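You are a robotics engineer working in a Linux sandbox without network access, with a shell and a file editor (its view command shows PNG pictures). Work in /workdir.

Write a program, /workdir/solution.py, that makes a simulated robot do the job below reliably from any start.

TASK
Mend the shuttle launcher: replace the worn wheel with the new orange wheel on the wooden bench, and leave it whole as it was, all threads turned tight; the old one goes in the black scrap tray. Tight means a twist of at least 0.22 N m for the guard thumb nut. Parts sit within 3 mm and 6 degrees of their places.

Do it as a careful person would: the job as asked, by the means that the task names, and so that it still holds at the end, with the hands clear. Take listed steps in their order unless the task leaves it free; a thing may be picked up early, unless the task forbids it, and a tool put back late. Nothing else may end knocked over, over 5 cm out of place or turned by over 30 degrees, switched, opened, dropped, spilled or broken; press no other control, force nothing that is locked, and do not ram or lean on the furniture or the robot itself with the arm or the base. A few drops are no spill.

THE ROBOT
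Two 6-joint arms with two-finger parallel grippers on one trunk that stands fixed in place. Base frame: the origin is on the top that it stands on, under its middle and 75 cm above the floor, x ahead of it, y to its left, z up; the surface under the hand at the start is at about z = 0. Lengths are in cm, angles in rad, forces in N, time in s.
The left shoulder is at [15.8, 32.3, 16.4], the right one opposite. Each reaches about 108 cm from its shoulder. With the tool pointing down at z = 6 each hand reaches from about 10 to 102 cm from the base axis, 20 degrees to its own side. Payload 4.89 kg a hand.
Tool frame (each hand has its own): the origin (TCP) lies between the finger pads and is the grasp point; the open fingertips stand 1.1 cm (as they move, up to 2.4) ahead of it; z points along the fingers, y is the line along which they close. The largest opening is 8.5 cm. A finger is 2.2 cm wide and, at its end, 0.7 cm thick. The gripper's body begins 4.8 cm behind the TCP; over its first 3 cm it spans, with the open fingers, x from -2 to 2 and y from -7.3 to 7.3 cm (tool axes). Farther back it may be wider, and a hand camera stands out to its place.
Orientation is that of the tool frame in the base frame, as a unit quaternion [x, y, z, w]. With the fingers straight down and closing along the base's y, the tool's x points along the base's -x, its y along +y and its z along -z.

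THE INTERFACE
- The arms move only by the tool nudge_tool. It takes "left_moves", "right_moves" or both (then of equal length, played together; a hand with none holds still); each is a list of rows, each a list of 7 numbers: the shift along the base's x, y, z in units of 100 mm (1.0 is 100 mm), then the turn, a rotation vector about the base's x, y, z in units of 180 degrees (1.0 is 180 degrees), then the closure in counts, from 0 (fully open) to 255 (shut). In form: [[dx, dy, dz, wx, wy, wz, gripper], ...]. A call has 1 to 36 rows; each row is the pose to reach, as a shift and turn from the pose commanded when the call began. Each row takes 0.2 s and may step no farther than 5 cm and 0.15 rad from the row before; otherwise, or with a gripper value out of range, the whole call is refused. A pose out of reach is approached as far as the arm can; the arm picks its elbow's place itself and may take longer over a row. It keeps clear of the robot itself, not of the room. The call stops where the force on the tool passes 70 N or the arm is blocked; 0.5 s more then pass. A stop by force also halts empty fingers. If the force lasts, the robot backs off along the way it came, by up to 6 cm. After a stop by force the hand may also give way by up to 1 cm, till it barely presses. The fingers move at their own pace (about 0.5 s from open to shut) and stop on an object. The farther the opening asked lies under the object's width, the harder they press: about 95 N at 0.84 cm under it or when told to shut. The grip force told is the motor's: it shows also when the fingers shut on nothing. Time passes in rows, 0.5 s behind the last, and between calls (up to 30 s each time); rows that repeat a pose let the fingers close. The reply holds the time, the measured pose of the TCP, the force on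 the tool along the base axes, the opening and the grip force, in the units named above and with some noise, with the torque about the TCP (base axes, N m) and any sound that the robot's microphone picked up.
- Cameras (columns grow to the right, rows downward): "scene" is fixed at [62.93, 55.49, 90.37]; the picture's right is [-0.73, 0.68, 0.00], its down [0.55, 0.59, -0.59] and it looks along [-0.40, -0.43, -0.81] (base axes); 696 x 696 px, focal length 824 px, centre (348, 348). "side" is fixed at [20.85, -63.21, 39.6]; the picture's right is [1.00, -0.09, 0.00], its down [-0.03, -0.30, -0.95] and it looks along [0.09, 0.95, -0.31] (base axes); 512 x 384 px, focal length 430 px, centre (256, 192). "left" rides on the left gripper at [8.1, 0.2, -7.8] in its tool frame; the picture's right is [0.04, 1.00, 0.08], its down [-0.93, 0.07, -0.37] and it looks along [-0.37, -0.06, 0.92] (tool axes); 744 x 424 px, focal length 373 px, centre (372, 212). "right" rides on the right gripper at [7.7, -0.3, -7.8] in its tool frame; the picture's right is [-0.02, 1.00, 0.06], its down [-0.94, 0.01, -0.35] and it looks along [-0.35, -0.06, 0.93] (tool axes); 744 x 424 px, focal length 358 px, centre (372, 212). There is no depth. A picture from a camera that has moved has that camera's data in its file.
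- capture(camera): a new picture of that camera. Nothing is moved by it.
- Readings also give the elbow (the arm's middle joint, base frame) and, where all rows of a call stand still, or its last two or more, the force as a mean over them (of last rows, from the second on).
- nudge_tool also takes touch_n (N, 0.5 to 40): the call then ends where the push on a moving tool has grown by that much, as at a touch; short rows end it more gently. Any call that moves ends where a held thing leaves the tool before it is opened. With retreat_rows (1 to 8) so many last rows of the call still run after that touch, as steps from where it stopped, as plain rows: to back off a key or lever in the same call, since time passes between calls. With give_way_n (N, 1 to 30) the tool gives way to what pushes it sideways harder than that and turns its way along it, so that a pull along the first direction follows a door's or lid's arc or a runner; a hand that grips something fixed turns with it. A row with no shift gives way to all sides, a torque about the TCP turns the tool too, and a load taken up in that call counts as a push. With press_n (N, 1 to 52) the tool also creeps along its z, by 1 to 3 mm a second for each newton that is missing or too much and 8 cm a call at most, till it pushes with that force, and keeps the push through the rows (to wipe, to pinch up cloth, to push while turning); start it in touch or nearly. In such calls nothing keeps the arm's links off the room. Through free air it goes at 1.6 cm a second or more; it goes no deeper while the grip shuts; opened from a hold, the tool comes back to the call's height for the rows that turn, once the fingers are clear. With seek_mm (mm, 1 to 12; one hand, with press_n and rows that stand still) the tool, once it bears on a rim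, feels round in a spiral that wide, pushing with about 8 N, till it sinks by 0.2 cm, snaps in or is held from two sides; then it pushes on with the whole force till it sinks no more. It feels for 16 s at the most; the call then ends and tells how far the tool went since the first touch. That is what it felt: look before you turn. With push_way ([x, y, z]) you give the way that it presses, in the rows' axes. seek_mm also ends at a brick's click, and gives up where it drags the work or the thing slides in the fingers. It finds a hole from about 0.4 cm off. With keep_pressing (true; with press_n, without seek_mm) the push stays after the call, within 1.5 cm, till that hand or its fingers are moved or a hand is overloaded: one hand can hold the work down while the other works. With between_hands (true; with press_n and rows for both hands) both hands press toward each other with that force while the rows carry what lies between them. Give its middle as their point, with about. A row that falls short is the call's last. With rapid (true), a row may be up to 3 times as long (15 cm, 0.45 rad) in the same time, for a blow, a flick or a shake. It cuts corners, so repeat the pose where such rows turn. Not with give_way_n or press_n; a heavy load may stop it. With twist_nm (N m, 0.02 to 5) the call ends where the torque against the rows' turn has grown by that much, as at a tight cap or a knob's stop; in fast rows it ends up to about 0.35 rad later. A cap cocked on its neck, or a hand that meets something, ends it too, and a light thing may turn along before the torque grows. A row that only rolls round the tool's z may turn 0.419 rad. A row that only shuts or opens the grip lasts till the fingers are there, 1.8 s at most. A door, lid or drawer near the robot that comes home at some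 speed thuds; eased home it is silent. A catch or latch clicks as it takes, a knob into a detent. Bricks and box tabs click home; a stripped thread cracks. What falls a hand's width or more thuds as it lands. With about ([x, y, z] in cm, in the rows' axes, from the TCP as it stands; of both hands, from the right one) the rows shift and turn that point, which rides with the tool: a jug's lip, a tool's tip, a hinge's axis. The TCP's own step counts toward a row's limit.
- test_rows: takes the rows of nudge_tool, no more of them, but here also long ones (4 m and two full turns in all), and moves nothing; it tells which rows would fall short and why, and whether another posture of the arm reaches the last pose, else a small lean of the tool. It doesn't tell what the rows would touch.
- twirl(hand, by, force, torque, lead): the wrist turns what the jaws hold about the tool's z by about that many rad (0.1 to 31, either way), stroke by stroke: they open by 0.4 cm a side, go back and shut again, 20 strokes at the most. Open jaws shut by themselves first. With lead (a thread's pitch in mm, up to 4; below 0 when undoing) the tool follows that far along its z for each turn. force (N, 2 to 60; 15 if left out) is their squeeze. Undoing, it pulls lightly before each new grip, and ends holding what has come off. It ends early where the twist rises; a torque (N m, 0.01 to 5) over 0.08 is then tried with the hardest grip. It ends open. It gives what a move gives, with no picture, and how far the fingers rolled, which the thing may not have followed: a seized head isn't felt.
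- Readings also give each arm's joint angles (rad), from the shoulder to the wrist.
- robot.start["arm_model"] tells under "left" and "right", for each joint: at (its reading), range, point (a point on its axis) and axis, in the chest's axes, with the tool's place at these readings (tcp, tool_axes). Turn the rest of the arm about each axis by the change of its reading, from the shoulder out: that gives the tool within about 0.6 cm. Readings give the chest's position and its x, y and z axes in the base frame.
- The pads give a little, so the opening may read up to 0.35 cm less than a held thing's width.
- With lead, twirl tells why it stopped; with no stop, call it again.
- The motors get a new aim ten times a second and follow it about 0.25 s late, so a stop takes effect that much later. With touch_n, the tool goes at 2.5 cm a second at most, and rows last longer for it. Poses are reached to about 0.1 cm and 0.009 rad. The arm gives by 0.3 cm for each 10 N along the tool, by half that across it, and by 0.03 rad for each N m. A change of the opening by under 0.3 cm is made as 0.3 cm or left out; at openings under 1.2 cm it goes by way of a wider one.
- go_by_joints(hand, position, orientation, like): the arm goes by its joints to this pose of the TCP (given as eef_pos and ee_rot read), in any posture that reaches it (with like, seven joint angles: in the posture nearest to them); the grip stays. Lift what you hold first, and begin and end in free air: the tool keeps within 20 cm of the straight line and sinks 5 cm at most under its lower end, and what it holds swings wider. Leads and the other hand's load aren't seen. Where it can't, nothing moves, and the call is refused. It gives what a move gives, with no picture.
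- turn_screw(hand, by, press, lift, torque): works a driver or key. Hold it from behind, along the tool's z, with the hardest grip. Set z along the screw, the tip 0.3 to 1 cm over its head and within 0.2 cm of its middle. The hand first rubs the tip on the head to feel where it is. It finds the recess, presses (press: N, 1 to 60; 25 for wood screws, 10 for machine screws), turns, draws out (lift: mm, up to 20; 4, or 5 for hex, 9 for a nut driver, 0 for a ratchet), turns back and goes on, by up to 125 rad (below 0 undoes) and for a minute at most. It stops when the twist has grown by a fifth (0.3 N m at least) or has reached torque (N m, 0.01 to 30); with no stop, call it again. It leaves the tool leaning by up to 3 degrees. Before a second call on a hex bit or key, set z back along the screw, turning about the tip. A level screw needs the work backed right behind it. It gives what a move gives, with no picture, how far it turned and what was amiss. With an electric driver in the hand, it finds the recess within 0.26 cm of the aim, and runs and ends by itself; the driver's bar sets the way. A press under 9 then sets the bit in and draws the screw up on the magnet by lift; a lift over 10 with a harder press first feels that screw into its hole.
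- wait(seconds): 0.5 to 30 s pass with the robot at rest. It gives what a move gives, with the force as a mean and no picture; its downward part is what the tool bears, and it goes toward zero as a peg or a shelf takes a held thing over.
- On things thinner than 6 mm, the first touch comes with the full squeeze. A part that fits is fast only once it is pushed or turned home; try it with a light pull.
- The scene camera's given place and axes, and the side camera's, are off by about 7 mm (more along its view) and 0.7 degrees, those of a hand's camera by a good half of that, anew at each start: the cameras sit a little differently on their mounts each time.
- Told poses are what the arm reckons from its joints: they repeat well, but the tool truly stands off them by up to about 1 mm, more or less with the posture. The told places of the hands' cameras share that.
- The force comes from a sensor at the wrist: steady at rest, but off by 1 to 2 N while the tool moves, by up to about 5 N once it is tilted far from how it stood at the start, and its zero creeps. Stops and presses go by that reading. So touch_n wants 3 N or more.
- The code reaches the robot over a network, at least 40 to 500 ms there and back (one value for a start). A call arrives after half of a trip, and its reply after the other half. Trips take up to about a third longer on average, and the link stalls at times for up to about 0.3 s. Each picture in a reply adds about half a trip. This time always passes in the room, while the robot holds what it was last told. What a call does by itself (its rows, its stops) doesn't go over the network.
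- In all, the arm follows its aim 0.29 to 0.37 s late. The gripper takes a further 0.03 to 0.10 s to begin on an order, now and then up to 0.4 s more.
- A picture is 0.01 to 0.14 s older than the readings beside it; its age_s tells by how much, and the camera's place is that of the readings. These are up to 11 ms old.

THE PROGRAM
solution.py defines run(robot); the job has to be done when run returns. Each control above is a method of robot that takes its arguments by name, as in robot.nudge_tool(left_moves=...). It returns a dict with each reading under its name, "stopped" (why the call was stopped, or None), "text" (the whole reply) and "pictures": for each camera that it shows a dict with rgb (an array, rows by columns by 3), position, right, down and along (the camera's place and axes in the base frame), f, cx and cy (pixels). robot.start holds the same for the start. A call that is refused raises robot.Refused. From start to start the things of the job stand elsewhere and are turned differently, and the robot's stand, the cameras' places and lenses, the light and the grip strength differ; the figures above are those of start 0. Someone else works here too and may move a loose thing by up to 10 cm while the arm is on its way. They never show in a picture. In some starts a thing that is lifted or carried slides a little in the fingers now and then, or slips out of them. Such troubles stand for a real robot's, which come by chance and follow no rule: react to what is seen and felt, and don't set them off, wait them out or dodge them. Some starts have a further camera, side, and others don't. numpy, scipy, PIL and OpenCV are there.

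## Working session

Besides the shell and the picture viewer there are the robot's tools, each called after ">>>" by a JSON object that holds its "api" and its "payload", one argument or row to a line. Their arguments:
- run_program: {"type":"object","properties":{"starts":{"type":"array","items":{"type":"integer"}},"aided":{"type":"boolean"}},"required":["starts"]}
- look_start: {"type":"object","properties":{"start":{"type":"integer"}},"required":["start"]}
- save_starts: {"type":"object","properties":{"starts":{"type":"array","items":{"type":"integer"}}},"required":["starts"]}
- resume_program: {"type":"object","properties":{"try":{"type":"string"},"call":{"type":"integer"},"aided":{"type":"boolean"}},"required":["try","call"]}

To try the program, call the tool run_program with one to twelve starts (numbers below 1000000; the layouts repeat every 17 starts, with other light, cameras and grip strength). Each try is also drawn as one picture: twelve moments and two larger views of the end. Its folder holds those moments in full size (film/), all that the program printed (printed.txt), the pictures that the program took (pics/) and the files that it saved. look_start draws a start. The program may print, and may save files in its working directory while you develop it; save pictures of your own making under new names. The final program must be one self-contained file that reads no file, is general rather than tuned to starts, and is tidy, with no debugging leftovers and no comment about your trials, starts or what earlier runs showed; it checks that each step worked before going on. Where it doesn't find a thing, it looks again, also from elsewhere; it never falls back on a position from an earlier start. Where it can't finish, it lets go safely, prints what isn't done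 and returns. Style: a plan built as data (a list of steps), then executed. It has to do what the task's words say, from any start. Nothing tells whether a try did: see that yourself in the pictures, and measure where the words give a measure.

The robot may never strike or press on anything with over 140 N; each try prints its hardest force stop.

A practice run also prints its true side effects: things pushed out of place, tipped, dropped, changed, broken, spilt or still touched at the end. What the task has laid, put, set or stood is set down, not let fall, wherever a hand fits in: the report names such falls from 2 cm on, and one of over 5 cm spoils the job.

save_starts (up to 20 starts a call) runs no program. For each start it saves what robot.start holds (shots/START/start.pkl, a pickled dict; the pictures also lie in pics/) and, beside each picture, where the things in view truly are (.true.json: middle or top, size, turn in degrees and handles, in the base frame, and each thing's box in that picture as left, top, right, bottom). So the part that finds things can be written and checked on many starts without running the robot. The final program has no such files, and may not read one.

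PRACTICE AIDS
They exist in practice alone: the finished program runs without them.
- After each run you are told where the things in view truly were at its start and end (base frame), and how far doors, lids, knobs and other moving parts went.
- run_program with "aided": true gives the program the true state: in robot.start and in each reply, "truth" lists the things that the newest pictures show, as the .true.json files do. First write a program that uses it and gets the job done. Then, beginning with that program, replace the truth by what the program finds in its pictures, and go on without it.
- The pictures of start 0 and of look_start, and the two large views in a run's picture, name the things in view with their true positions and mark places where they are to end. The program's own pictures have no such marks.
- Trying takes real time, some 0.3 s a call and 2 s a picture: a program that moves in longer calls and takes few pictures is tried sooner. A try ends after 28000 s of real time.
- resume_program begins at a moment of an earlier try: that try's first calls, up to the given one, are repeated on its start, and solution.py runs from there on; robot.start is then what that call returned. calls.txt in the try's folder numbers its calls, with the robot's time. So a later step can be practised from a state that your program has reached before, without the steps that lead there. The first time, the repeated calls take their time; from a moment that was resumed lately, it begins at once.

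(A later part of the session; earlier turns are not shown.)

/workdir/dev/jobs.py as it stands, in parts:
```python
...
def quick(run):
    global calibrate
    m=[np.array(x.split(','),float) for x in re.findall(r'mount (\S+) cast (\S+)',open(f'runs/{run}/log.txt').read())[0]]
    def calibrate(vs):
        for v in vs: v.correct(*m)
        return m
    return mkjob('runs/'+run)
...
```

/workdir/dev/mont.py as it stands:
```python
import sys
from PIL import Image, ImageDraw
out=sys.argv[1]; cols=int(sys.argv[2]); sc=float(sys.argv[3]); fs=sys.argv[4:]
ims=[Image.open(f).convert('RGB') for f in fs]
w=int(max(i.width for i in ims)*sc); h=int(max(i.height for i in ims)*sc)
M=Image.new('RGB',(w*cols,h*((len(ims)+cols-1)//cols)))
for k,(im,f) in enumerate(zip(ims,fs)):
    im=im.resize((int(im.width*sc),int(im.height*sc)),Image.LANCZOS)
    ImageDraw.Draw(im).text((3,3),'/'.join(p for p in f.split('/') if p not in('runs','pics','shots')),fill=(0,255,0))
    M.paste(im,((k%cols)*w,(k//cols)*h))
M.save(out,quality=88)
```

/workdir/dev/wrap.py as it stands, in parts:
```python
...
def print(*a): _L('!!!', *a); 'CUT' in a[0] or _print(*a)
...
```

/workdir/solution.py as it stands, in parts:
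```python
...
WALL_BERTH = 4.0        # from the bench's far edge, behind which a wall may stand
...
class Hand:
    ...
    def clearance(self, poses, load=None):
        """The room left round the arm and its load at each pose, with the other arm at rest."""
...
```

>>> {"api": "run_program", "payload": {
  "starts": [2006,2008,2012,2016,2018,2021,2022,2026,2027,2028,2032,2037],
  "aided": false
}}

```text
start 2006: the program ran to its end; ended at 831 s after 310 calls; force stops 0; side effects: none; picture: runs/032_start2006/film.png
truly, at the start (base frame, cm): wheel guard middle [27.6, 12.0, 11.6], turned -92.0 degrees; orange wheel middle [21.5, -10.5, 1.8], turned 129.0 degrees; wheel flange middle [27.9, 17.8, 7.4], turned -92.0 degrees; orange wheel middle [27.4, 6.2, 5.1], turned -92.0 degrees; wheel flange middle [27.4, 6.2, 7.4], turned -92.0 degrees; guard thumb nut middle [28.2, 25.8, 11.7], turned -92.0 degrees; guard thumb nut middle [27.1, -1.8, 11.7], turned -92.0 degrees; worn wheel middle [27.9, 17.8, 5.1], turned -92.0 degrees; black scrap tray top [26.1, 37.2, 0.4], turned -90.0 degrees; leaflet middle [60.3, 20.2, 12.5], turned -79.0 degrees; light switch rocker middle [78.5, 60.1, 44.3], turned to 7.0 degrees (shut -7.0, open 7.0); scrap tray middle [26.1, 37.2, 1.4], turned -90.0 degrees
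truly, at the end (base frame, cm): wheel guard middle [27.7, 12.0, 11.6], turned -92.0 degrees; orange wheel middle [27.9, 17.8, 5.1], turned 139.0 degrees; wheel flange middle [27.8, 17.8, 7.4], turned -93.0 degrees; orange wheel middle [27.4, 6.2, 5.1], turned -92.0 degrees; wheel flange middle [27.4, 6.2, 7.4], turned -92.0 degrees; guard thumb nut middle [28.2, 25.8, 11.7], turned -151.0 degrees; guard thumb nut middle [27.1, -1.8, 11.7], turned 38.0 degrees; worn wheel middle [26.1, 37.2, 2.2], turned -92.0 degrees; black scrap tray top [26.1, 37.2, 0.4], turned -90.0 degrees; thread spool middle [28.1, -23.6, 2.6], turned 106.0 degrees; spool cap middle [35.5, -26.4, 0.8], turned 80.0 degrees; bronze ring middle [31.8, -33.2, 0.4], turned 81.0 degrees; hand wheel middle [43.6, -31.1, 1.5], turned 93.0 degrees
truly, parts that move: light switch rocker turns from -7 (shut) to 7 (open) degrees: 7 at the start, 7 to 7 on the way, 7 at the end
The launcher is mended.

start 2008: the program ran to its end; ended at 1078 s after 380 calls; force stops 0; side effects: none; picture: runs/032_start2008/film.png
truly, at the start (base frame, cm): wheel guard middle [25.6, 35.7, 10.6], turned -85.0 degrees; orange wheel middle [25.1, 41.1, 4.6], turned -85.0 degrees; wheel flange middle [25.1, 41.1, 6.7], turned -85.0 degrees; orange wheel middle [23.5, 7.6, 1.6], turned -23.0 degrees; wheel flange middle [26.0, 30.3, 6.7], turned -85.0 degrees; guard thumb nut middle [24.5, 48.5, 10.8], turned -85.0 degrees; guard thumb nut middle [26.6, 22.8, 10.8], turned -85.0 degrees; worn wheel middle [26.0, 30.3, 4.6], turned -85.0 degrees; black scrap tray top [21.0, 62.0, 0.3], turned -98.0 degrees; thread spool middle [28.8, -0.5, 2.6], turned 131.0 degrees; spool cap middle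 [39.4, -4.6, 0.6], turned 129.0 degrees; hand wheel middle [44.8, -10.3, 1.3], turned 80.0 degrees; bronze ring middle [36.0, -14.6, 0.2], turned 129.0 degrees; spool seat middle [26.4, -14.3, 0.3], turned 86.0 degrees; cork chuck middle [43.1, -20.7, 1.2], turned 130.0 degrees; leaflet middle [60.6, 26.0, 12.2], turned -96.0 degrees
truly, at the end (base frame, cm): wheel guard middle [25.5, 35.6, 10.6], turned -85.0 degrees; orange wheel middle [25.1, 41.1, 4.6], turned -85.0 degrees; wheel flange middle [25.1, 41.1, 6.7], turned -85.0 degrees; orange wheel middle [26.0, 30.3, 4.6], turned -33.0 degrees; wheel flange middle [26.0, 30.3, 6.7], turned 15.0 degrees; spindle cap middle [25.1, 41.1, 8.0], turned -85.0 degrees; guard thumb nut middle [24.5, 48.5, 10.8], turned -76.0 degrees; guard thumb nut middle [26.6, 22.8, 10.8], turned 41.0 degrees; worn wheel middle [20.9, 62.0, 2.0], turned -105.0 degrees; black scrap tray top [21.0, 62.0, 0.3], turned -98.0 degrees; bronze ring middle [36.0, -14.6, 0.2], turned 129.0 degrees; thread spool middle [28.8, -0.5, 2.6], turned 131.0 degrees; spool seat middle [26.4, -14.3, 0.3], turned 86.0 degrees; spool cap middle [39.4, -4.6, 0.6], turned 129.0 degrees; cork chuck middle [43.1, -20.7, 1.2], turned 130.0 degrees; hand wheel middle [44.8, -10.3, 1.3], turned 80.0 degrees
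truly, parts that move: light switch rocker turns from -7 (shut) to 7 (open) degrees: 7 at the start, 7 to 7 on the way, 7 at the end
The launcher is mended.

start 2012: the program ran to its end; ended at 856 s after 355 calls; force stops 0; side effects: none; picture: runs/032_start2012/film.png
truly, at the start (base frame, cm): wheel guard middle [23.3, 9.1, 11.4], turned -92.0 degrees; orange wheel middle [23.5, 15.0, 4.8], turned -92.0 degrees; wheel flange middle [23.5, 15.0, 7.1], turned -92.0 degrees; orange wheel middle [22.9, -15.1, 1.5], turned -48.0 degrees; wheel flange middle [23.1, 3.2, 7.1], turned -92.0 degrees; guard thumb nut middle [23.8, 23.1, 11.5], turned -92.0 degrees; spindle cap middle [23.1, 3.2, 8.5], turned -92.0 degrees; guard thumb nut middle [22.8, -4.9, 11.5], turned -92.0 degrees; worn wheel middle [23.1, 3.2, 4.8], turned -92.0 degrees; leaflet middle [51.7, 10.8, 13.8], turned -85.0 degrees; light switch rocker middle [74.0, 57.4, 43.9], turned to 7.0 degrees (shut -7.0, open 7.0); scrap tray middle [26.0, 35.6, 1.0], turned -79.0 degrees
truly, at the end (base frame, cm): wheel guard middle [23.3, 9.1, 11.4], turned -92.0 degrees; orange wheel middle [23.5, 15.0, 4.8], turned -92.0 degrees; wheel flange middle [23.5, 15.0, 7.1], turned -92.0 degrees; orange wheel middle [23.1, 3.3, 4.8], turned -69.0 degrees; wheel flange middle [23.1, 3.3, 7.1], turned -83.0 degrees; guard thumb nut middle [23.8, 23.1, 11.5], turned -74.0 degrees; spindle cap middle [23.1, 3.2, 8.5], turned -143.0 degrees; guard thumb nut middle [22.8, -4.9, 11.5], turned -76.0 degrees; worn wheel middle [26.0, 35.6, 1.9], turned -89.0 degrees; black scrap tray top [26.0, 35.6, 0.0], turned -79.0 degrees; thread spool middle [24.0, -27.4, 2.3], turned 64.0 degrees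; spool cap middle [31.8, -29.0, 0.4], turned 61.0 degrees; leaflet middle [51.7, 10.8, 13.8], turned -85.0 degrees
truly, parts that move: light switch rocker turns from -7 (shut) to 7 (open) degrees: 7 at the start, 7 to 7 on the way, 7 at the end
fit guard: the guard slipped out of the fingers
The launcher is mended.

start 2016: the program ran to its end; ended at 1010 s after 396 calls; force stops 0; side effects: none; picture: runs/032_start2016/film.png
truly, at the start (base frame, cm): wheel guard middle [26.3, 31.1, 10.1], turned -89.0 degrees; orange wheel middle [33.7, 6.8, 0.9], turned -44.0 degrees; wheel flange middle [26.1, 36.6, 6.1], turned -89.0 degrees; orange wheel middle [26.4, 25.6, 4.0], turned -89.0 degrees; wheel flange middle [26.4, 25.6, 6.1], turned -89.0 degrees; guard thumb nut middle [26.0, 44.2, 10.2], turned -89.0 degrees; guard thumb nut middle [26.5, 18.0, 10.2], turned -89.0 degrees; worn wheel middle [26.1, 36.6, 4.0], turned -89.0 degrees; black scrap tray top [26.6, 58.3, -0.5], turned -79.0 degrees; thread spool middle [28.9, -3.6, 1.8], turned 33.0 degrees; spool cap middle [36.9, -3.0, -0.1], turned 90.0 degrees; hand wheel middle [42.3, -9.2, 0.6], turned 83.0 degrees; scrap tray middle [26.6, 58.3, 0.5], turned -79.0 degrees; leaflet middle [54.5, 27.8, 12.0], turned -90.0 degrees; bronze ring middle [34.1, -14.3, -0.4], turned 88.0 degrees; cork chuck middle [42.5, -22.0, 0.4], turned 96.0 degrees
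truly, at the end (base frame, cm): wheel guard middle [26.4, 31.2, 10.1], turned -89.0 degrees; orange wheel middle [26.2, 36.6, 4.0], turned -54.0 degrees; wheel flange middle [26.1, 36.5, 6.1], turned -154.0 degrees; orange wheel middle [26.4, 25.6, 4.0], turned -89.0 degrees; wheel flange middle [26.4, 25.6, 6.1], turned -89.0 degrees; spindle cap middle [26.1, 36.6, 7.4], turned 81.0 degrees; guard thumb nut middle [26.0, 44.2, 10.2], turned -18.0 degrees; guard thumb nut middle [26.5, 18.0, 10.2], turned -45.0 degrees; worn wheel middle [26.5, 58.2, 1.3], turned -29.0 degrees; black scrap tray top [26.6, 58.3, -0.5], turned -79.0 degrees; thread spool middle [28.9, -3.6, 1.8], turned 33.0 degrees; bronze ring middle [34.1, -14.3, -0.4], turned 88.0 degrees; spool seat middle [25.5, -18.3, -0.3], turned 50.0 degrees; hand wheel middle [42.3, -9.2, 0.6], turned 83.0 degrees; spool cap middle [36.9, -3.0, -0.1], turned 90.0 degrees; cork chuck middle [42.5, -22.0, 0.4], turned 96.0 degrees
take off flange: the flange slipped out of the fingers
The launcher is mended.

start 2018: the program ran to its end; ended at 782 s after 339 calls; force stops 0; side effects: none; picture: runs/032_start2018/film.png
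truly, at the start (base frame, cm): wheel guard middle [23.4, 12.4, 11.4], turned -86.0 degrees; orange wheel middle [24.8, -12.3, 1.6], turned -133.0 degrees; wheel flange middle [23.0, 18.2, 7.2], turned -86.0 degrees; orange wheel middle [23.8, 6.6, 4.9], turned -86.0 degrees; wheel flange middle [23.8, 6.6, 7.2], turned -86.0 degrees; guard thumb nut middle [22.4, 26.2, 11.5], turned -86.0 degrees; guard thumb nut middle [24.4, -1.4, 11.5], turned -86.0 degrees; worn wheel middle [23.0, 18.2, 4.9], turned -86.0 degrees; black scrap tray top [23.6, 39.3, 0.2], turned -95.0 degrees; leaflet middle [46.0, 16.0, 12.3], turned -96.0 degrees; scrap tray middle [23.6, 39.3, 1.2], turned -95.0 degrees; spool cap middle [33.9, -20.8, 0.5], turned 145.0 degrees; thread spool middle [26.8, -23.2, 2.5], turned 54.0 degrees
truly, at the end (base frame, cm): wheel guard middle [23.4, 12.3, 11.4], turned -86.0 degrees; orange wheel middle [23.0, 18.2, 4.9], turned -55.0 degrees; wheel flange middle [23.0, 18.2, 7.2], turned -100.0 degrees; orange wheel middle [23.8, 6.6, 4.9], turned -86.0 degrees; wheel flange middle [23.8, 6.6, 7.2], turned -86.0 degrees; guard thumb nut middle [22.4, 26.2, 11.5], turned 134.0 degrees; guard thumb nut middle [24.4, -1.4, 11.5], turned -103.0 degrees; worn wheel middle [23.7, 39.3, 2.0], turned -86.0 degrees; black scrap tray top [23.6, 39.3, 0.2], turned -95.0 degrees; thread spool middle [26.8, -23.2, 2.5], turned 54.0 degrees; spool cap middle [33.9, -20.8, 0.5], turned 145.0 degrees; bronze ring middle [32.6, -30.1, 0.1], turned 121.0 degrees; hand wheel middle [46.0, -31.2, 1.3], turned 49.0 degrees
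fit new wheel: the new wheel slipped out of the fingers
fit guard: the fingers did not close on the guard
The launcher is mended.

start 2021: the program ran to its end; ended at 914 s after 337 calls; force stops 0; side effects: none; picture: runs/032_start2021/film.png
truly, at the start (base frame, cm): wheel guard middle [29.8, 32.0, 11.1], turned -94.0 degrees; orange wheel middle [30.2, 37.8, 4.6], turned -94.0 degrees; wheel flange middle [30.2, 37.8, 6.9], turned -94.0 degrees; orange wheel middle [22.8, 8.1, 1.3], turned -152.0 degrees; wheel flange middle [29.4, 26.2, 6.9], turned -94.0 degrees; spindle cap middle [30.2, 37.8, 8.2], turned -94.0 degrees; guard thumb nut middle [30.7, 45.9, 11.3], turned -94.0 degrees; spindle cap middle [29.4, 26.2, 8.2], turned -94.0 degrees; guard thumb nut middle [28.9, 18.1, 11.3], turned -94.0 degrees; worn wheel middle [29.4, 26.2, 4.6], turned -94.0 degrees; black scrap tray top [28.8, 58.5, -0.1], turned -110.0 degrees; thread spool middle [28.2, -4.5, 2.3], turned 97.0 degrees; spool cap middle [38.3, -4.6, 0.3], turned 135.0 degrees; leaflet middle [52.1, 24.7, 12.5], turned -107.0 degrees; bronze ring middle [31.7, -11.0, -0.1], turned 115.0 degrees; scrap tray middle [28.8, 58.5, 0.9], turned -110.0 degrees
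truly, at the end (base frame, cm): wheel guard middle [29.9, 31.9, 11.1], turned -94.0 degrees; orange wheel middle [30.2, 37.8, 4.6], turned -94.0 degrees; wheel flange middle [30.2, 37.8, 6.9], turned -94.0 degrees; orange wheel middle [29.4, 26.2, 4.6], turned -172.0 degrees; wheel flange middle [29.4, 26.2, 6.9], turned -154.0 degrees; spindle cap middle [30.2, 37.8, 8.2], turned -94.0 degrees; guard thumb nut middle [30.7, 45.9, 11.3], turned 21.0 degrees; spindle cap middle [29.4, 26.2, 8.2], turned 87.0 degrees; guard thumb nut middle [28.9, 18.1, 11.3], turned -156.0 degrees; worn wheel middle [28.8, 58.5, 1.7], turned -114.0 degrees; black scrap tray top [28.8, 58.5, -0.1], turned -110.0 degrees; thread spool middle [28.2, -4.5, 2.3], turned 97.0 degrees; bronze ring middle [31.7, -11.0, -0.1], turned 115.0 degrees; hand wheel middle [38.7, -17.4, 1.0], turned 94.0 degrees; spool cap middle [38.3, -4.6, 0.3], turned 135.0 degrees; cork chuck middle [44.2, -26.4, 0.9], turned 123.0 degrees
The launcher is mended.

start 2022: the program ran to its end; ended at 763 s after 315 calls; force stops 0; side effects: none; picture: runs/032_start2022/film.png
truly, at the start (base frame, cm): wheel guard middle [27.0, 16.6, 10.9], turned -93.0 degrees; orange wheel middle [27.3, 22.3, 4.5], turned -93.0 degrees; orange wheel middle [18.5, -5.9, 1.3], turned 155.0 degrees; guard thumb nut middle [27.8, 30.2, 11.0], turned -93.0 degrees; guard thumb nut middle [26.3, 3.0, 11.0], turned -93.0 degrees; worn wheel middle [26.7, 10.9, 4.5], turned -93.0 degrees; black scrap tray top [26.8, 43.9, -0.1], turned -110.0 degrees; leaflet middle [52.4, 13.0, 13.6], turned -80.0 degrees; light switch rocker middle [78.7, 63.8, 43.8], turned to 7.0 degrees (shut -7.0, open 7.0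); spool cap middle [32.7, -19.7, 0.2], turned 67.0 degrees; hand wheel middle [43.1, -27.6, 1.1], turned 94.0 degrees
truly, at the end (base frame, cm): wheel guard middle [27.1, 16.7, 10.9], turned -93.0 degrees; orange wheel middle [27.3, 22.3, 4.5], turned -93.0 degrees; orange wheel middle [26.8, 10.9, 4.5], turned 174.0 degrees; guard thumb nut middle [27.8, 30.2, 11.0], turned -111.0 degrees; guard thumb nut middle [26.3, 3.0, 11.0], turned -63.0 degrees; worn wheel middle [26.8, 43.8, 1.7], turned 47.0 degrees; black scrap tray top [26.8, 43.9, -0.1], turned -110.0 degrees; thread spool middle [24.3, -20.6, 2.3], turned 75.0 degrees; spool cap middle [32.7, -19.7, 0.2], turned 67.0 degrees; hand wheel middle [43.1, -27.6, 1.1], turned 94.0 degrees; bronze ring middle [30.6, -30.9, -0.1], turned 76.0 degrees; spool seat middle [23.7, -32.6, 0.0], turned 90.0 degrees; leaflet middle [52.4, 13.0, 13.6], turned -80.0 degrees
truly, parts that move: light switch rocker turns from -7 (shut) to 7 (open) degrees: 7 at the start, 7 to 7 on the way, 7 at the end
The launcher is mended.

start 2026: the program ran to its end; ended at 766 s after 312 calls; force stops 0; side effects: none; picture: runs/032_start2026/film.png
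truly, at the start (base frame, cm): wheel guard middle [27.3, 39.9, 11.1], turned -90.0 degrees; orange wheel middle [39.8, 6.5, 1.7], turned -17.0 degrees; wheel flange middle [27.3, 45.5, 7.1], turned -90.0 degrees; orange wheel middle [27.2, 34.3, 4.9], turned -90.0 degrees; wheel flange middle [27.2, 34.3, 7.1], turned -90.0 degrees; spindle cap middle [27.3, 45.5, 8.3], turned -90.0 degrees; guard thumb nut middle [27.4, 53.2, 11.3], turned -90.0 degrees; spindle cap middle [27.2, 34.3, 8.3], turned -90.0 degrees; guard thumb nut middle [27.2, 26.5, 11.3], turned -90.0 degrees; worn wheel middle [27.3, 45.5, 4.9], turned -90.0 degrees; black scrap tray top [25.2, 67.2, 0.3], turned -75.0 degrees; leaflet middle [59.9, 29.1, 12.9], turned -82.0 degrees; hand wheel middle [44.8, -5.0, 1.5], turned 76.0 degrees; spool cap middle [34.4, 0.3, 0.7], turned 90.0 degrees; thread spool middle [27.8, 0.9, 2.5], turned 113.0 degrees; cork chuck middle [41.9, -12.5, 1.3], turned 85.0 degrees
truly, at the end (base frame, cm): wheel guard middle [27.3, 39.9, 11.1], turned -91.0 degrees; orange wheel middle [27.3, 45.5, 4.9], turned -17.0 degrees; wheel flange middle [27.3, 45.5, 7.1], turned -139.0 degrees; orange wheel middle [27.2, 34.3, 4.9], turned -90.0 degrees; wheel flange middle [27.2, 34.3, 7.1], turned -90.0 degrees; spindle cap middle [27.3, 45.5, 8.3], turned -90.0 degrees; guard thumb nut middle [27.4, 53.2, 11.3], turned -150.0 degrees; spindle cap middle [27.2, 34.3, 8.3], turned -90.0 degrees; guard thumb nut middle [27.2, 26.5, 11.3], turned 122.0 degrees; worn wheel middle [25.2, 67.2, 2.1], turned -72.0 degrees; black scrap tray top [25.2, 67.2, 0.3], turned -75.0 degrees; bronze ring middle [32.6, -7.5, 0.4], turned 97.0 degrees; cork chuck middle [41.9, -12.5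, 1.3], turned 85.0 degrees; thread spool middle [27.8, 0.9, 2.5], turned 113.0 degrees; spool seat middle [21.0, -11.9, 0.5], turned 91.0 degrees; spool cap middle [34.4, 0.3, 0.7], turned 90.0 degrees
The launcher is mended.

start 2027: the program ran to its end; ended at 964 s after 350 calls; force stops 0; side effects: none; picture: runs/032_start2027/film.png
truly, at the start (base frame, cm): wheel guard middle [29.7, 46.0, 12.0], turned -93.0 degrees; orange wheel middle [30.0, 19.8, 1.8], turned 123.0 degrees; wheel flange middle [29.9, 52.1, 7.6], turned -93.0 degrees; orange wheel middle [29.4, 40.0, 5.3], turned -93.0 degrees; wheel flange middle [29.4, 40.0, 7.6], turned -93.0 degrees; guard thumb nut middle [30.3, 60.5, 12.2], turned -93.0 degrees; guard thumb nut middle [29.0, 31.6, 12.2], turned -93.0 degrees; worn wheel middle [29.9, 52.1, 5.3], turned -93.0 degrees; black scrap tray top [31.4, 71.7, 0.3], turned -84.0 degrees; hand wheel middle [42.9, 4.0, 1.5], turned 122.0 degrees; cork chuck middle [43.5, -8.5, 1.2], turned 144.0 degrees; leaflet middle [62.1, -25.7, 13.1], turned -96.0 degrees; scrap tray middle [31.4, 71.7, 1.3], turned -84.0 degrees; spool cap middle [34.2, 7.8, 0.6], turned 98.0 degrees; thread spool middle [29.1, 5.2, 2.7], turned 98.0 degrees
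truly, at the end (base frame, cm): wheel guard middle [29.7, 46.0, 12.0], turned -92.0 degrees; orange wheel middle [30.0, 52.1, 5.3], turned 93.0 degrees; wheel flange middle [29.9, 52.1, 7.6], turned -94.0 degrees; orange wheel middle [29.4, 40.0, 5.3], turned -93.0 degrees; wheel flange middle [29.4, 40.0, 7.6], turned -93.0 degrees; spindle cap middle [29.9, 52.1, 9.0], turned -93.0 degrees; guard thumb nut middle [30.3, 60.5, 12.2], turned 8.0 degrees; guard thumb nut middle [29.0, 31.6, 12.2], turned -180.0 degrees; worn wheel middle [31.4, 72.3, 2.2], turned -83.0 degrees; black scrap tray top [31.4, 71.7, 0.3], turned -84.0 degrees; cork chuck middle [43.5, -8.5, 1.2], turned 144.0 degrees; bronze ring middle [34.3, -3.2, 0.3], turned 105.0 degrees; spool seat middle [24.0, -2.9, 0.4], turned 78.0 degrees; thread spool middle [29.1, 5.2, 2.7], turned 98.0 degrees; hand wheel middle [42.9, 4.0, 1.5], turned 122.0 degrees; spool cap middle [34.2, 7.8, 0.6], turned 98.0 degrees
The launcher is mended.

start 2028: the program ran to its end; ended at 1061 s after 441 calls; force stops 0; side effects: none; picture: runs/032_start2028/film.png
truly, at the start (base frame, cm): wheel guard middle [23.8, 38.2, 10.8], turned -93.0 degrees; orange wheel middle [9.2, 17.2, 1.6], turned 147.0 degrees; wheel flange middle [24.1, 43.7, 6.8], turned -93.0 degrees; orange wheel middle [23.5, 32.7, 4.7], turned -93.0 degrees; wheel flange middle [23.5, 32.7, 6.8], turned -93.0 degrees; guard thumb nut middle [24.5, 51.3, 11.0], turned -93.0 degrees; guard thumb nut middle [23.1, 25.1, 11.0], turned -93.0 degrees; worn wheel middle [24.1, 43.7, 4.7], turned -93.0 degrees; black scrap tray top [23.5, 65.1, 0.2], turned -75.0 degrees; leaflet middle [49.4, 32.6, 12.2], turned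 -82.0 degrees; hand wheel middle [37.5, -2.0, 1.4], turned 65.0 degrees; scrap tray middle [23.5, 65.1, 1.2], turned -75.0 degrees; spool cap middle [29.6, 0.8, 0.6], turned 110.0 degrees; thread spool middle [24.1, 5.3, 2.4], turned 32.0 degrees
truly, at the end (base frame, cm): wheel guard middle [23.9, 38.2, 10.8], turned -93.0 degrees; orange wheel middle [24.1, 43.7, 4.7], turned 127.0 degrees; wheel flange middle [24.1, 43.7, 6.8], turned -92.0 degrees; orange wheel middle [23.5, 32.7, 4.7], turned -93.0 degrees; wheel flange middle [23.5, 32.7, 6.8], turned -93.0 degrees; guard thumb nut middle [24.5, 51.3, 11.0], turned -74.0 degrees; guard thumb nut middle [23.1, 25.1, 11.0], turned -146.0 degrees; worn wheel middle [23.6, 65.1, 2.0], turned -123.0 degrees; black scrap tray top [23.5, 65.2, 0.2], turned -75.0 degrees; bronze ring middle [27.3, -12.7, 0.2], turned 126.0 degrees; cork chuck middle [40.1, -20.4, 1.2], turned 39.0 degrees; leaflet middle [53.5, -26.9, 12.2], turned -109.0 degrees; spool seat middle [20.5, -11.5, 0.4], turned 68.0 degrees; hand wheel middle [37.5, -2.0, 1.4], turned 65.0 degrees; spool cap middle [29.6, 0.8, 0.6], turned 110.0 degrees; thread spool middle [24.1, 5.3, 2.4], turned 32.0 degrees
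The launcher is mended.

start 2032: the program ran to its end; ended at 1073 s after 450 calls; force stops 0; side effects: none; picture: runs/032_start2032/film.png
truly, at the start (base frame, cm): wheel guard middle [23.4, 40.4, 10.9], turned -85.0 degrees; orange wheel middle [22.9, 46.1, 4.5], turned -85.0 degrees; wheel flange middle [22.9, 46.1, 6.8], turned -85.0 degrees; orange wheel middle [3.3, 19.2, 1.3], turned -11.0 degrees; wheel flange middle [23.9, 34.7, 6.8], turned -85.0 degrees; guard thumb nut middle [22.2, 54.0, 11.1], turned -85.0 degrees; guard thumb nut middle [24.6, 26.8, 11.1], turned -85.0 degrees; worn wheel middle [23.9, 34.7, 4.5], turned -85.0 degrees; black scrap tray top [22.5, 67.6, -0.2], turned -73.0 degrees; leaflet middle [54.5, 39.5, 12.9], turned -98.0 degrees; hand wheel middle [43.3, 1.9, 1.0], turned 144.0 degrees; light switch rocker middle [67.6, 94.6, 43.7], turned to 7.0 degrees (shut -7.0, open 7.0); spool cap middle [33.2, 8.5, 0.2], turned 103.0 degrees; scrap tray middle [22.5, 67.6, 0.8], turned -73.0 degrees; cork chuck middle [40.8, -17.3, 0.8], turned 71.0 degrees
truly, at the end (base frame, cm): wheel guard middle [23.5, 40.5, 10.9], turned -85.0 degrees; orange wheel middle [22.9, 46.1, 4.5], turned -85.0 degrees; wheel flange middle [22.9, 46.1, 6.8], turned -85.0 degrees; orange wheel middle [23.9, 34.7, 4.5], turned -62.0 degrees; wheel flange middle [23.9, 34.7, 6.8], turned -75.0 degrees; guard thumb nut middle [22.2, 54.0, 11.1], turned -108.0 degrees; guard thumb nut middle [24.6, 26.8, 11.1], turned -10.0 degrees; worn wheel middle [22.5, 67.6, 1.7], turned -135.0 degrees; black scrap tray top [22.5, 67.6, -0.2], turned -73.0 degrees; cork chuck middle [40.8, -17.3, 0.8], turned 71.0 degrees; spool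 seat middle [26.4, -5.3, -0.1], turned 71.0 degrees; bronze ring middle [32.1, -3.2, -0.2], turned 137.0 degrees; thread spool middle [27.8, 6.7, 2.4], turned 137.0 degrees; hand wheel middle [43.3, 1.9, 1.0], turned 144.0 degrees; spool cap middle [33.2, 8.5, 0.2], turned 103.0 degrees; leaflet middle [62.3, -26.2, 12.9], turned -79.0 degrees
truly, parts that move: light switch rocker turns from -7 (shut) to 7 (open) degrees: 7 at the start, 7 to 7 on the way, 7 at the end
The launcher is mended.

start 2037: the program ran to its end; ended at 1167 s after 512 calls; force stops 0; side effects: none; picture: runs/032_start2037/film.png
truly, at the start (base frame, cm): wheel guard middle [22.3, 41.2, 10.0], turned -84.0 degrees; orange wheel middle [21.8, 46.4, 4.1], turned -84.0 degrees; wheel flange middle [21.8, 46.4, 6.2], turned -84.0 degrees; orange wheel middle [14.7, 15.0, 1.2], turned -13.0 degrees; wheel flange middle [22.8, 36.0, 6.2], turned -84.0 degrees; spindle cap middle [21.8, 46.4, 7.4], turned -84.0 degrees; guard thumb nut middle [21.0, 53.6, 10.1], turned -84.0 degrees; spindle cap middle [22.8, 36.0, 7.4], turned -84.0 degrees; guard thumb nut middle [23.5, 28.7, 10.1], turned -84.0 degrees; worn wheel middle [22.8, 36.0, 4.1], turned -84.0 degrees; black scrap tray top [17.8, 68.4, -0.1], turned -89.0 degrees; thread spool middle [27.4, 0.9, 2.1], turned 81.0 degrees; leaflet middle [47.1, 34.7, 13.0], turned -72.0 degrees; spool cap middle [34.4, 5.1, 0.2], turned 72.0 degrees; hand wheel middle [44.6, -2.1, 1.1], turned 55.0 degrees; bronze ring middle [32.4, -6.6, -0.1], turned 99.0 degrees
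truly, at the end (base frame, cm): wheel guard middle [22.3, 41.1, 10.0], turned -84.0 degrees; orange wheel middle [21.8, 46.4, 4.1], turned -84.0 degrees; wheel flange middle [21.8, 46.4, 6.2], turned -84.0 degrees; orange wheel middle [22.8, 36.0, 4.1], turned -53.0 degrees; wheel flange middle [22.8, 36.0, 6.2], turned -84.0 degrees; spindle cap middle [21.8, 46.4, 7.4], turned -84.0 degrees; guard thumb nut middle [21.0, 53.6, 10.1], turned -108.0 degrees; spindle cap middle [22.8, 36.0, 7.4], turned 176.0 degrees; guard thumb nut middle [23.5, 28.7, 10.1], turned 87.0 degrees; worn wheel middle [17.9, 67.4, 1.6], turned 25.0 degrees; black scrap tray top [17.8, 68.5, -0.1], turned -89.0 degrees; bronze ring middle [32.4, -6.6, -0.1], turned 99.0 degrees; thread spool middle [27.4, 0.9, 2.1], turned 81.0 degrees; spool seat middle [23.9, -8.6, 0.0], turned 77.0 degrees; cork chuck middle [41.9, -19.9, 0.8], turned 141.0 degrees; hand wheel middle [44.6, -2.1, 1.1], turned 55.0 degrees
The launcher is mended.
```

```bash
cd /workdir; python3 dev/mont.py v/end032.jpg 4 0.62 $(for d in runs/032_*; do ls $d/film/11_*; done); md5sum solution.py final.py runs/032_start2006/solution.py; python3 - <<'E'
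import ast,re
s=open('/workdir/solution.py').read(); t=ast.parse(s)
names=[n.name for n in ast.walk(t) if isinstance(n,(ast.FunctionDef,ast.ClassDef))]+re.findall(r'\b[A-Z][A-Z_]{2,}\b',s)+[a.asname or a.name for n in ast.walk(t) if isinstance(n,(ast.Import,ast.ImportFrom)) for a in n.names]
print('used once only:',sorted({n for n in names if len(re.findall(r'\b'+n+r'\b',s))<2}))
E
```

```text
062db2eccd7c362463271b75e74b5ff0  solution.py
062db2eccd7c362463271b75e74b5ff0  final.py
062db2eccd7c362463271b75e74b5ff0  runs/032_start2006/solution.py
used once only: ['BORDER_CONSTANT', 'INTER_LINEAR', 'TCP']
```

View /workdir/v/end032.jpg

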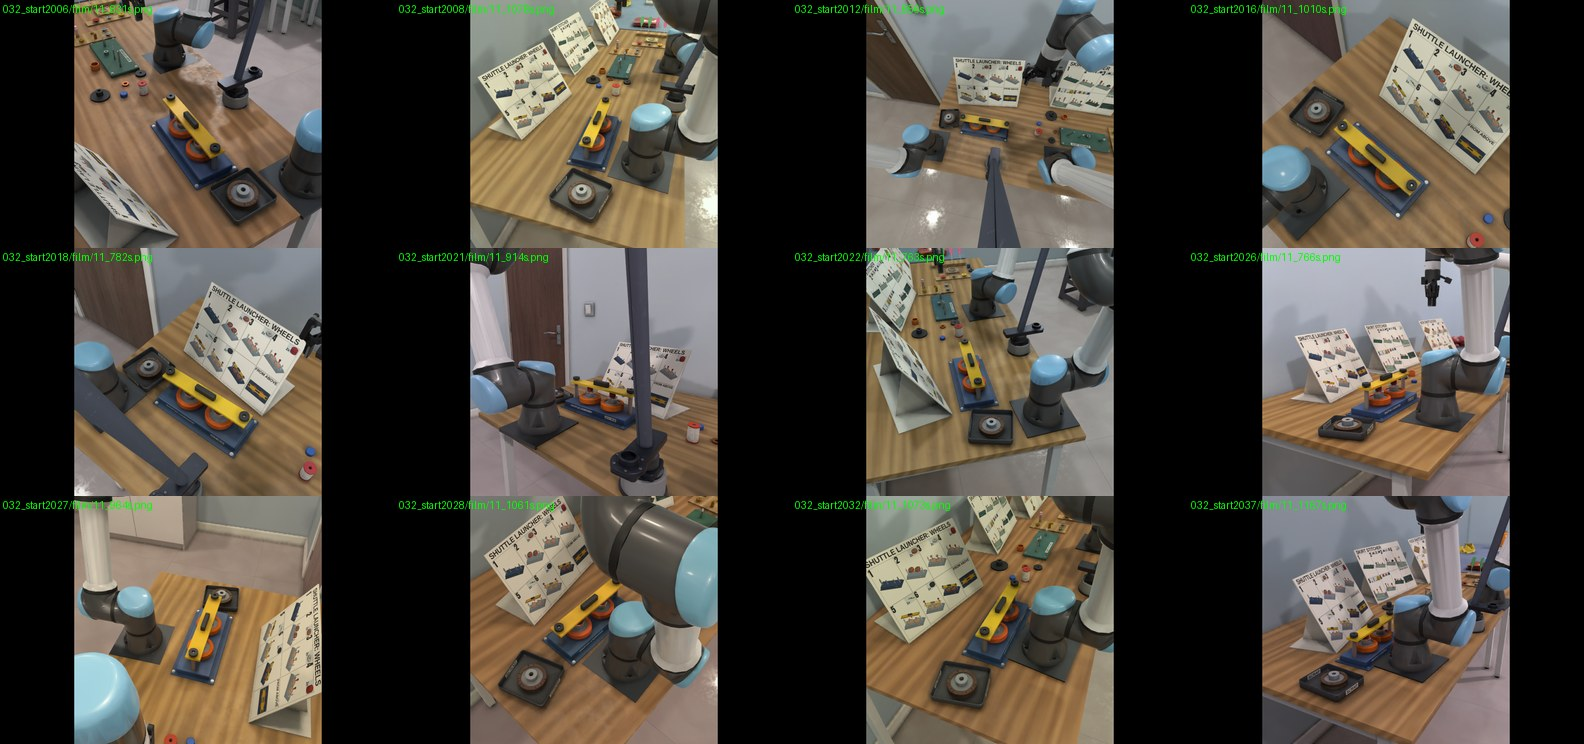

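```bash
cd /workdir; md5sum solution.py runs/032_start2037/solution.py; python3 - <<'E'
exec(open('/workdir/dev/jobs.py').read())
job=quick('028_start36')
P=np.array([(55.14,77.31,15.81,-23.9,30.1),(55.64,78.29,16.37,-32,31.3),(55.27,76.12,19.04,-11.5,27.4)]); P[:,3:]=np.radians(P[:,3:])
print('limit x',job.bench.far_corner[0]-WALL_BERTH-0.5,'clearance at the three hits',job.left.clearance(P))
E
```

```text
062db2eccd7c362463271b75e74b5ff0  solution.py
062db2eccd7c362463271b75e74b5ff0  runs/032_start2037/solution.py
limit x 62.0 clearance at the three hits [ -9.96 -10.02  -9.87]
```

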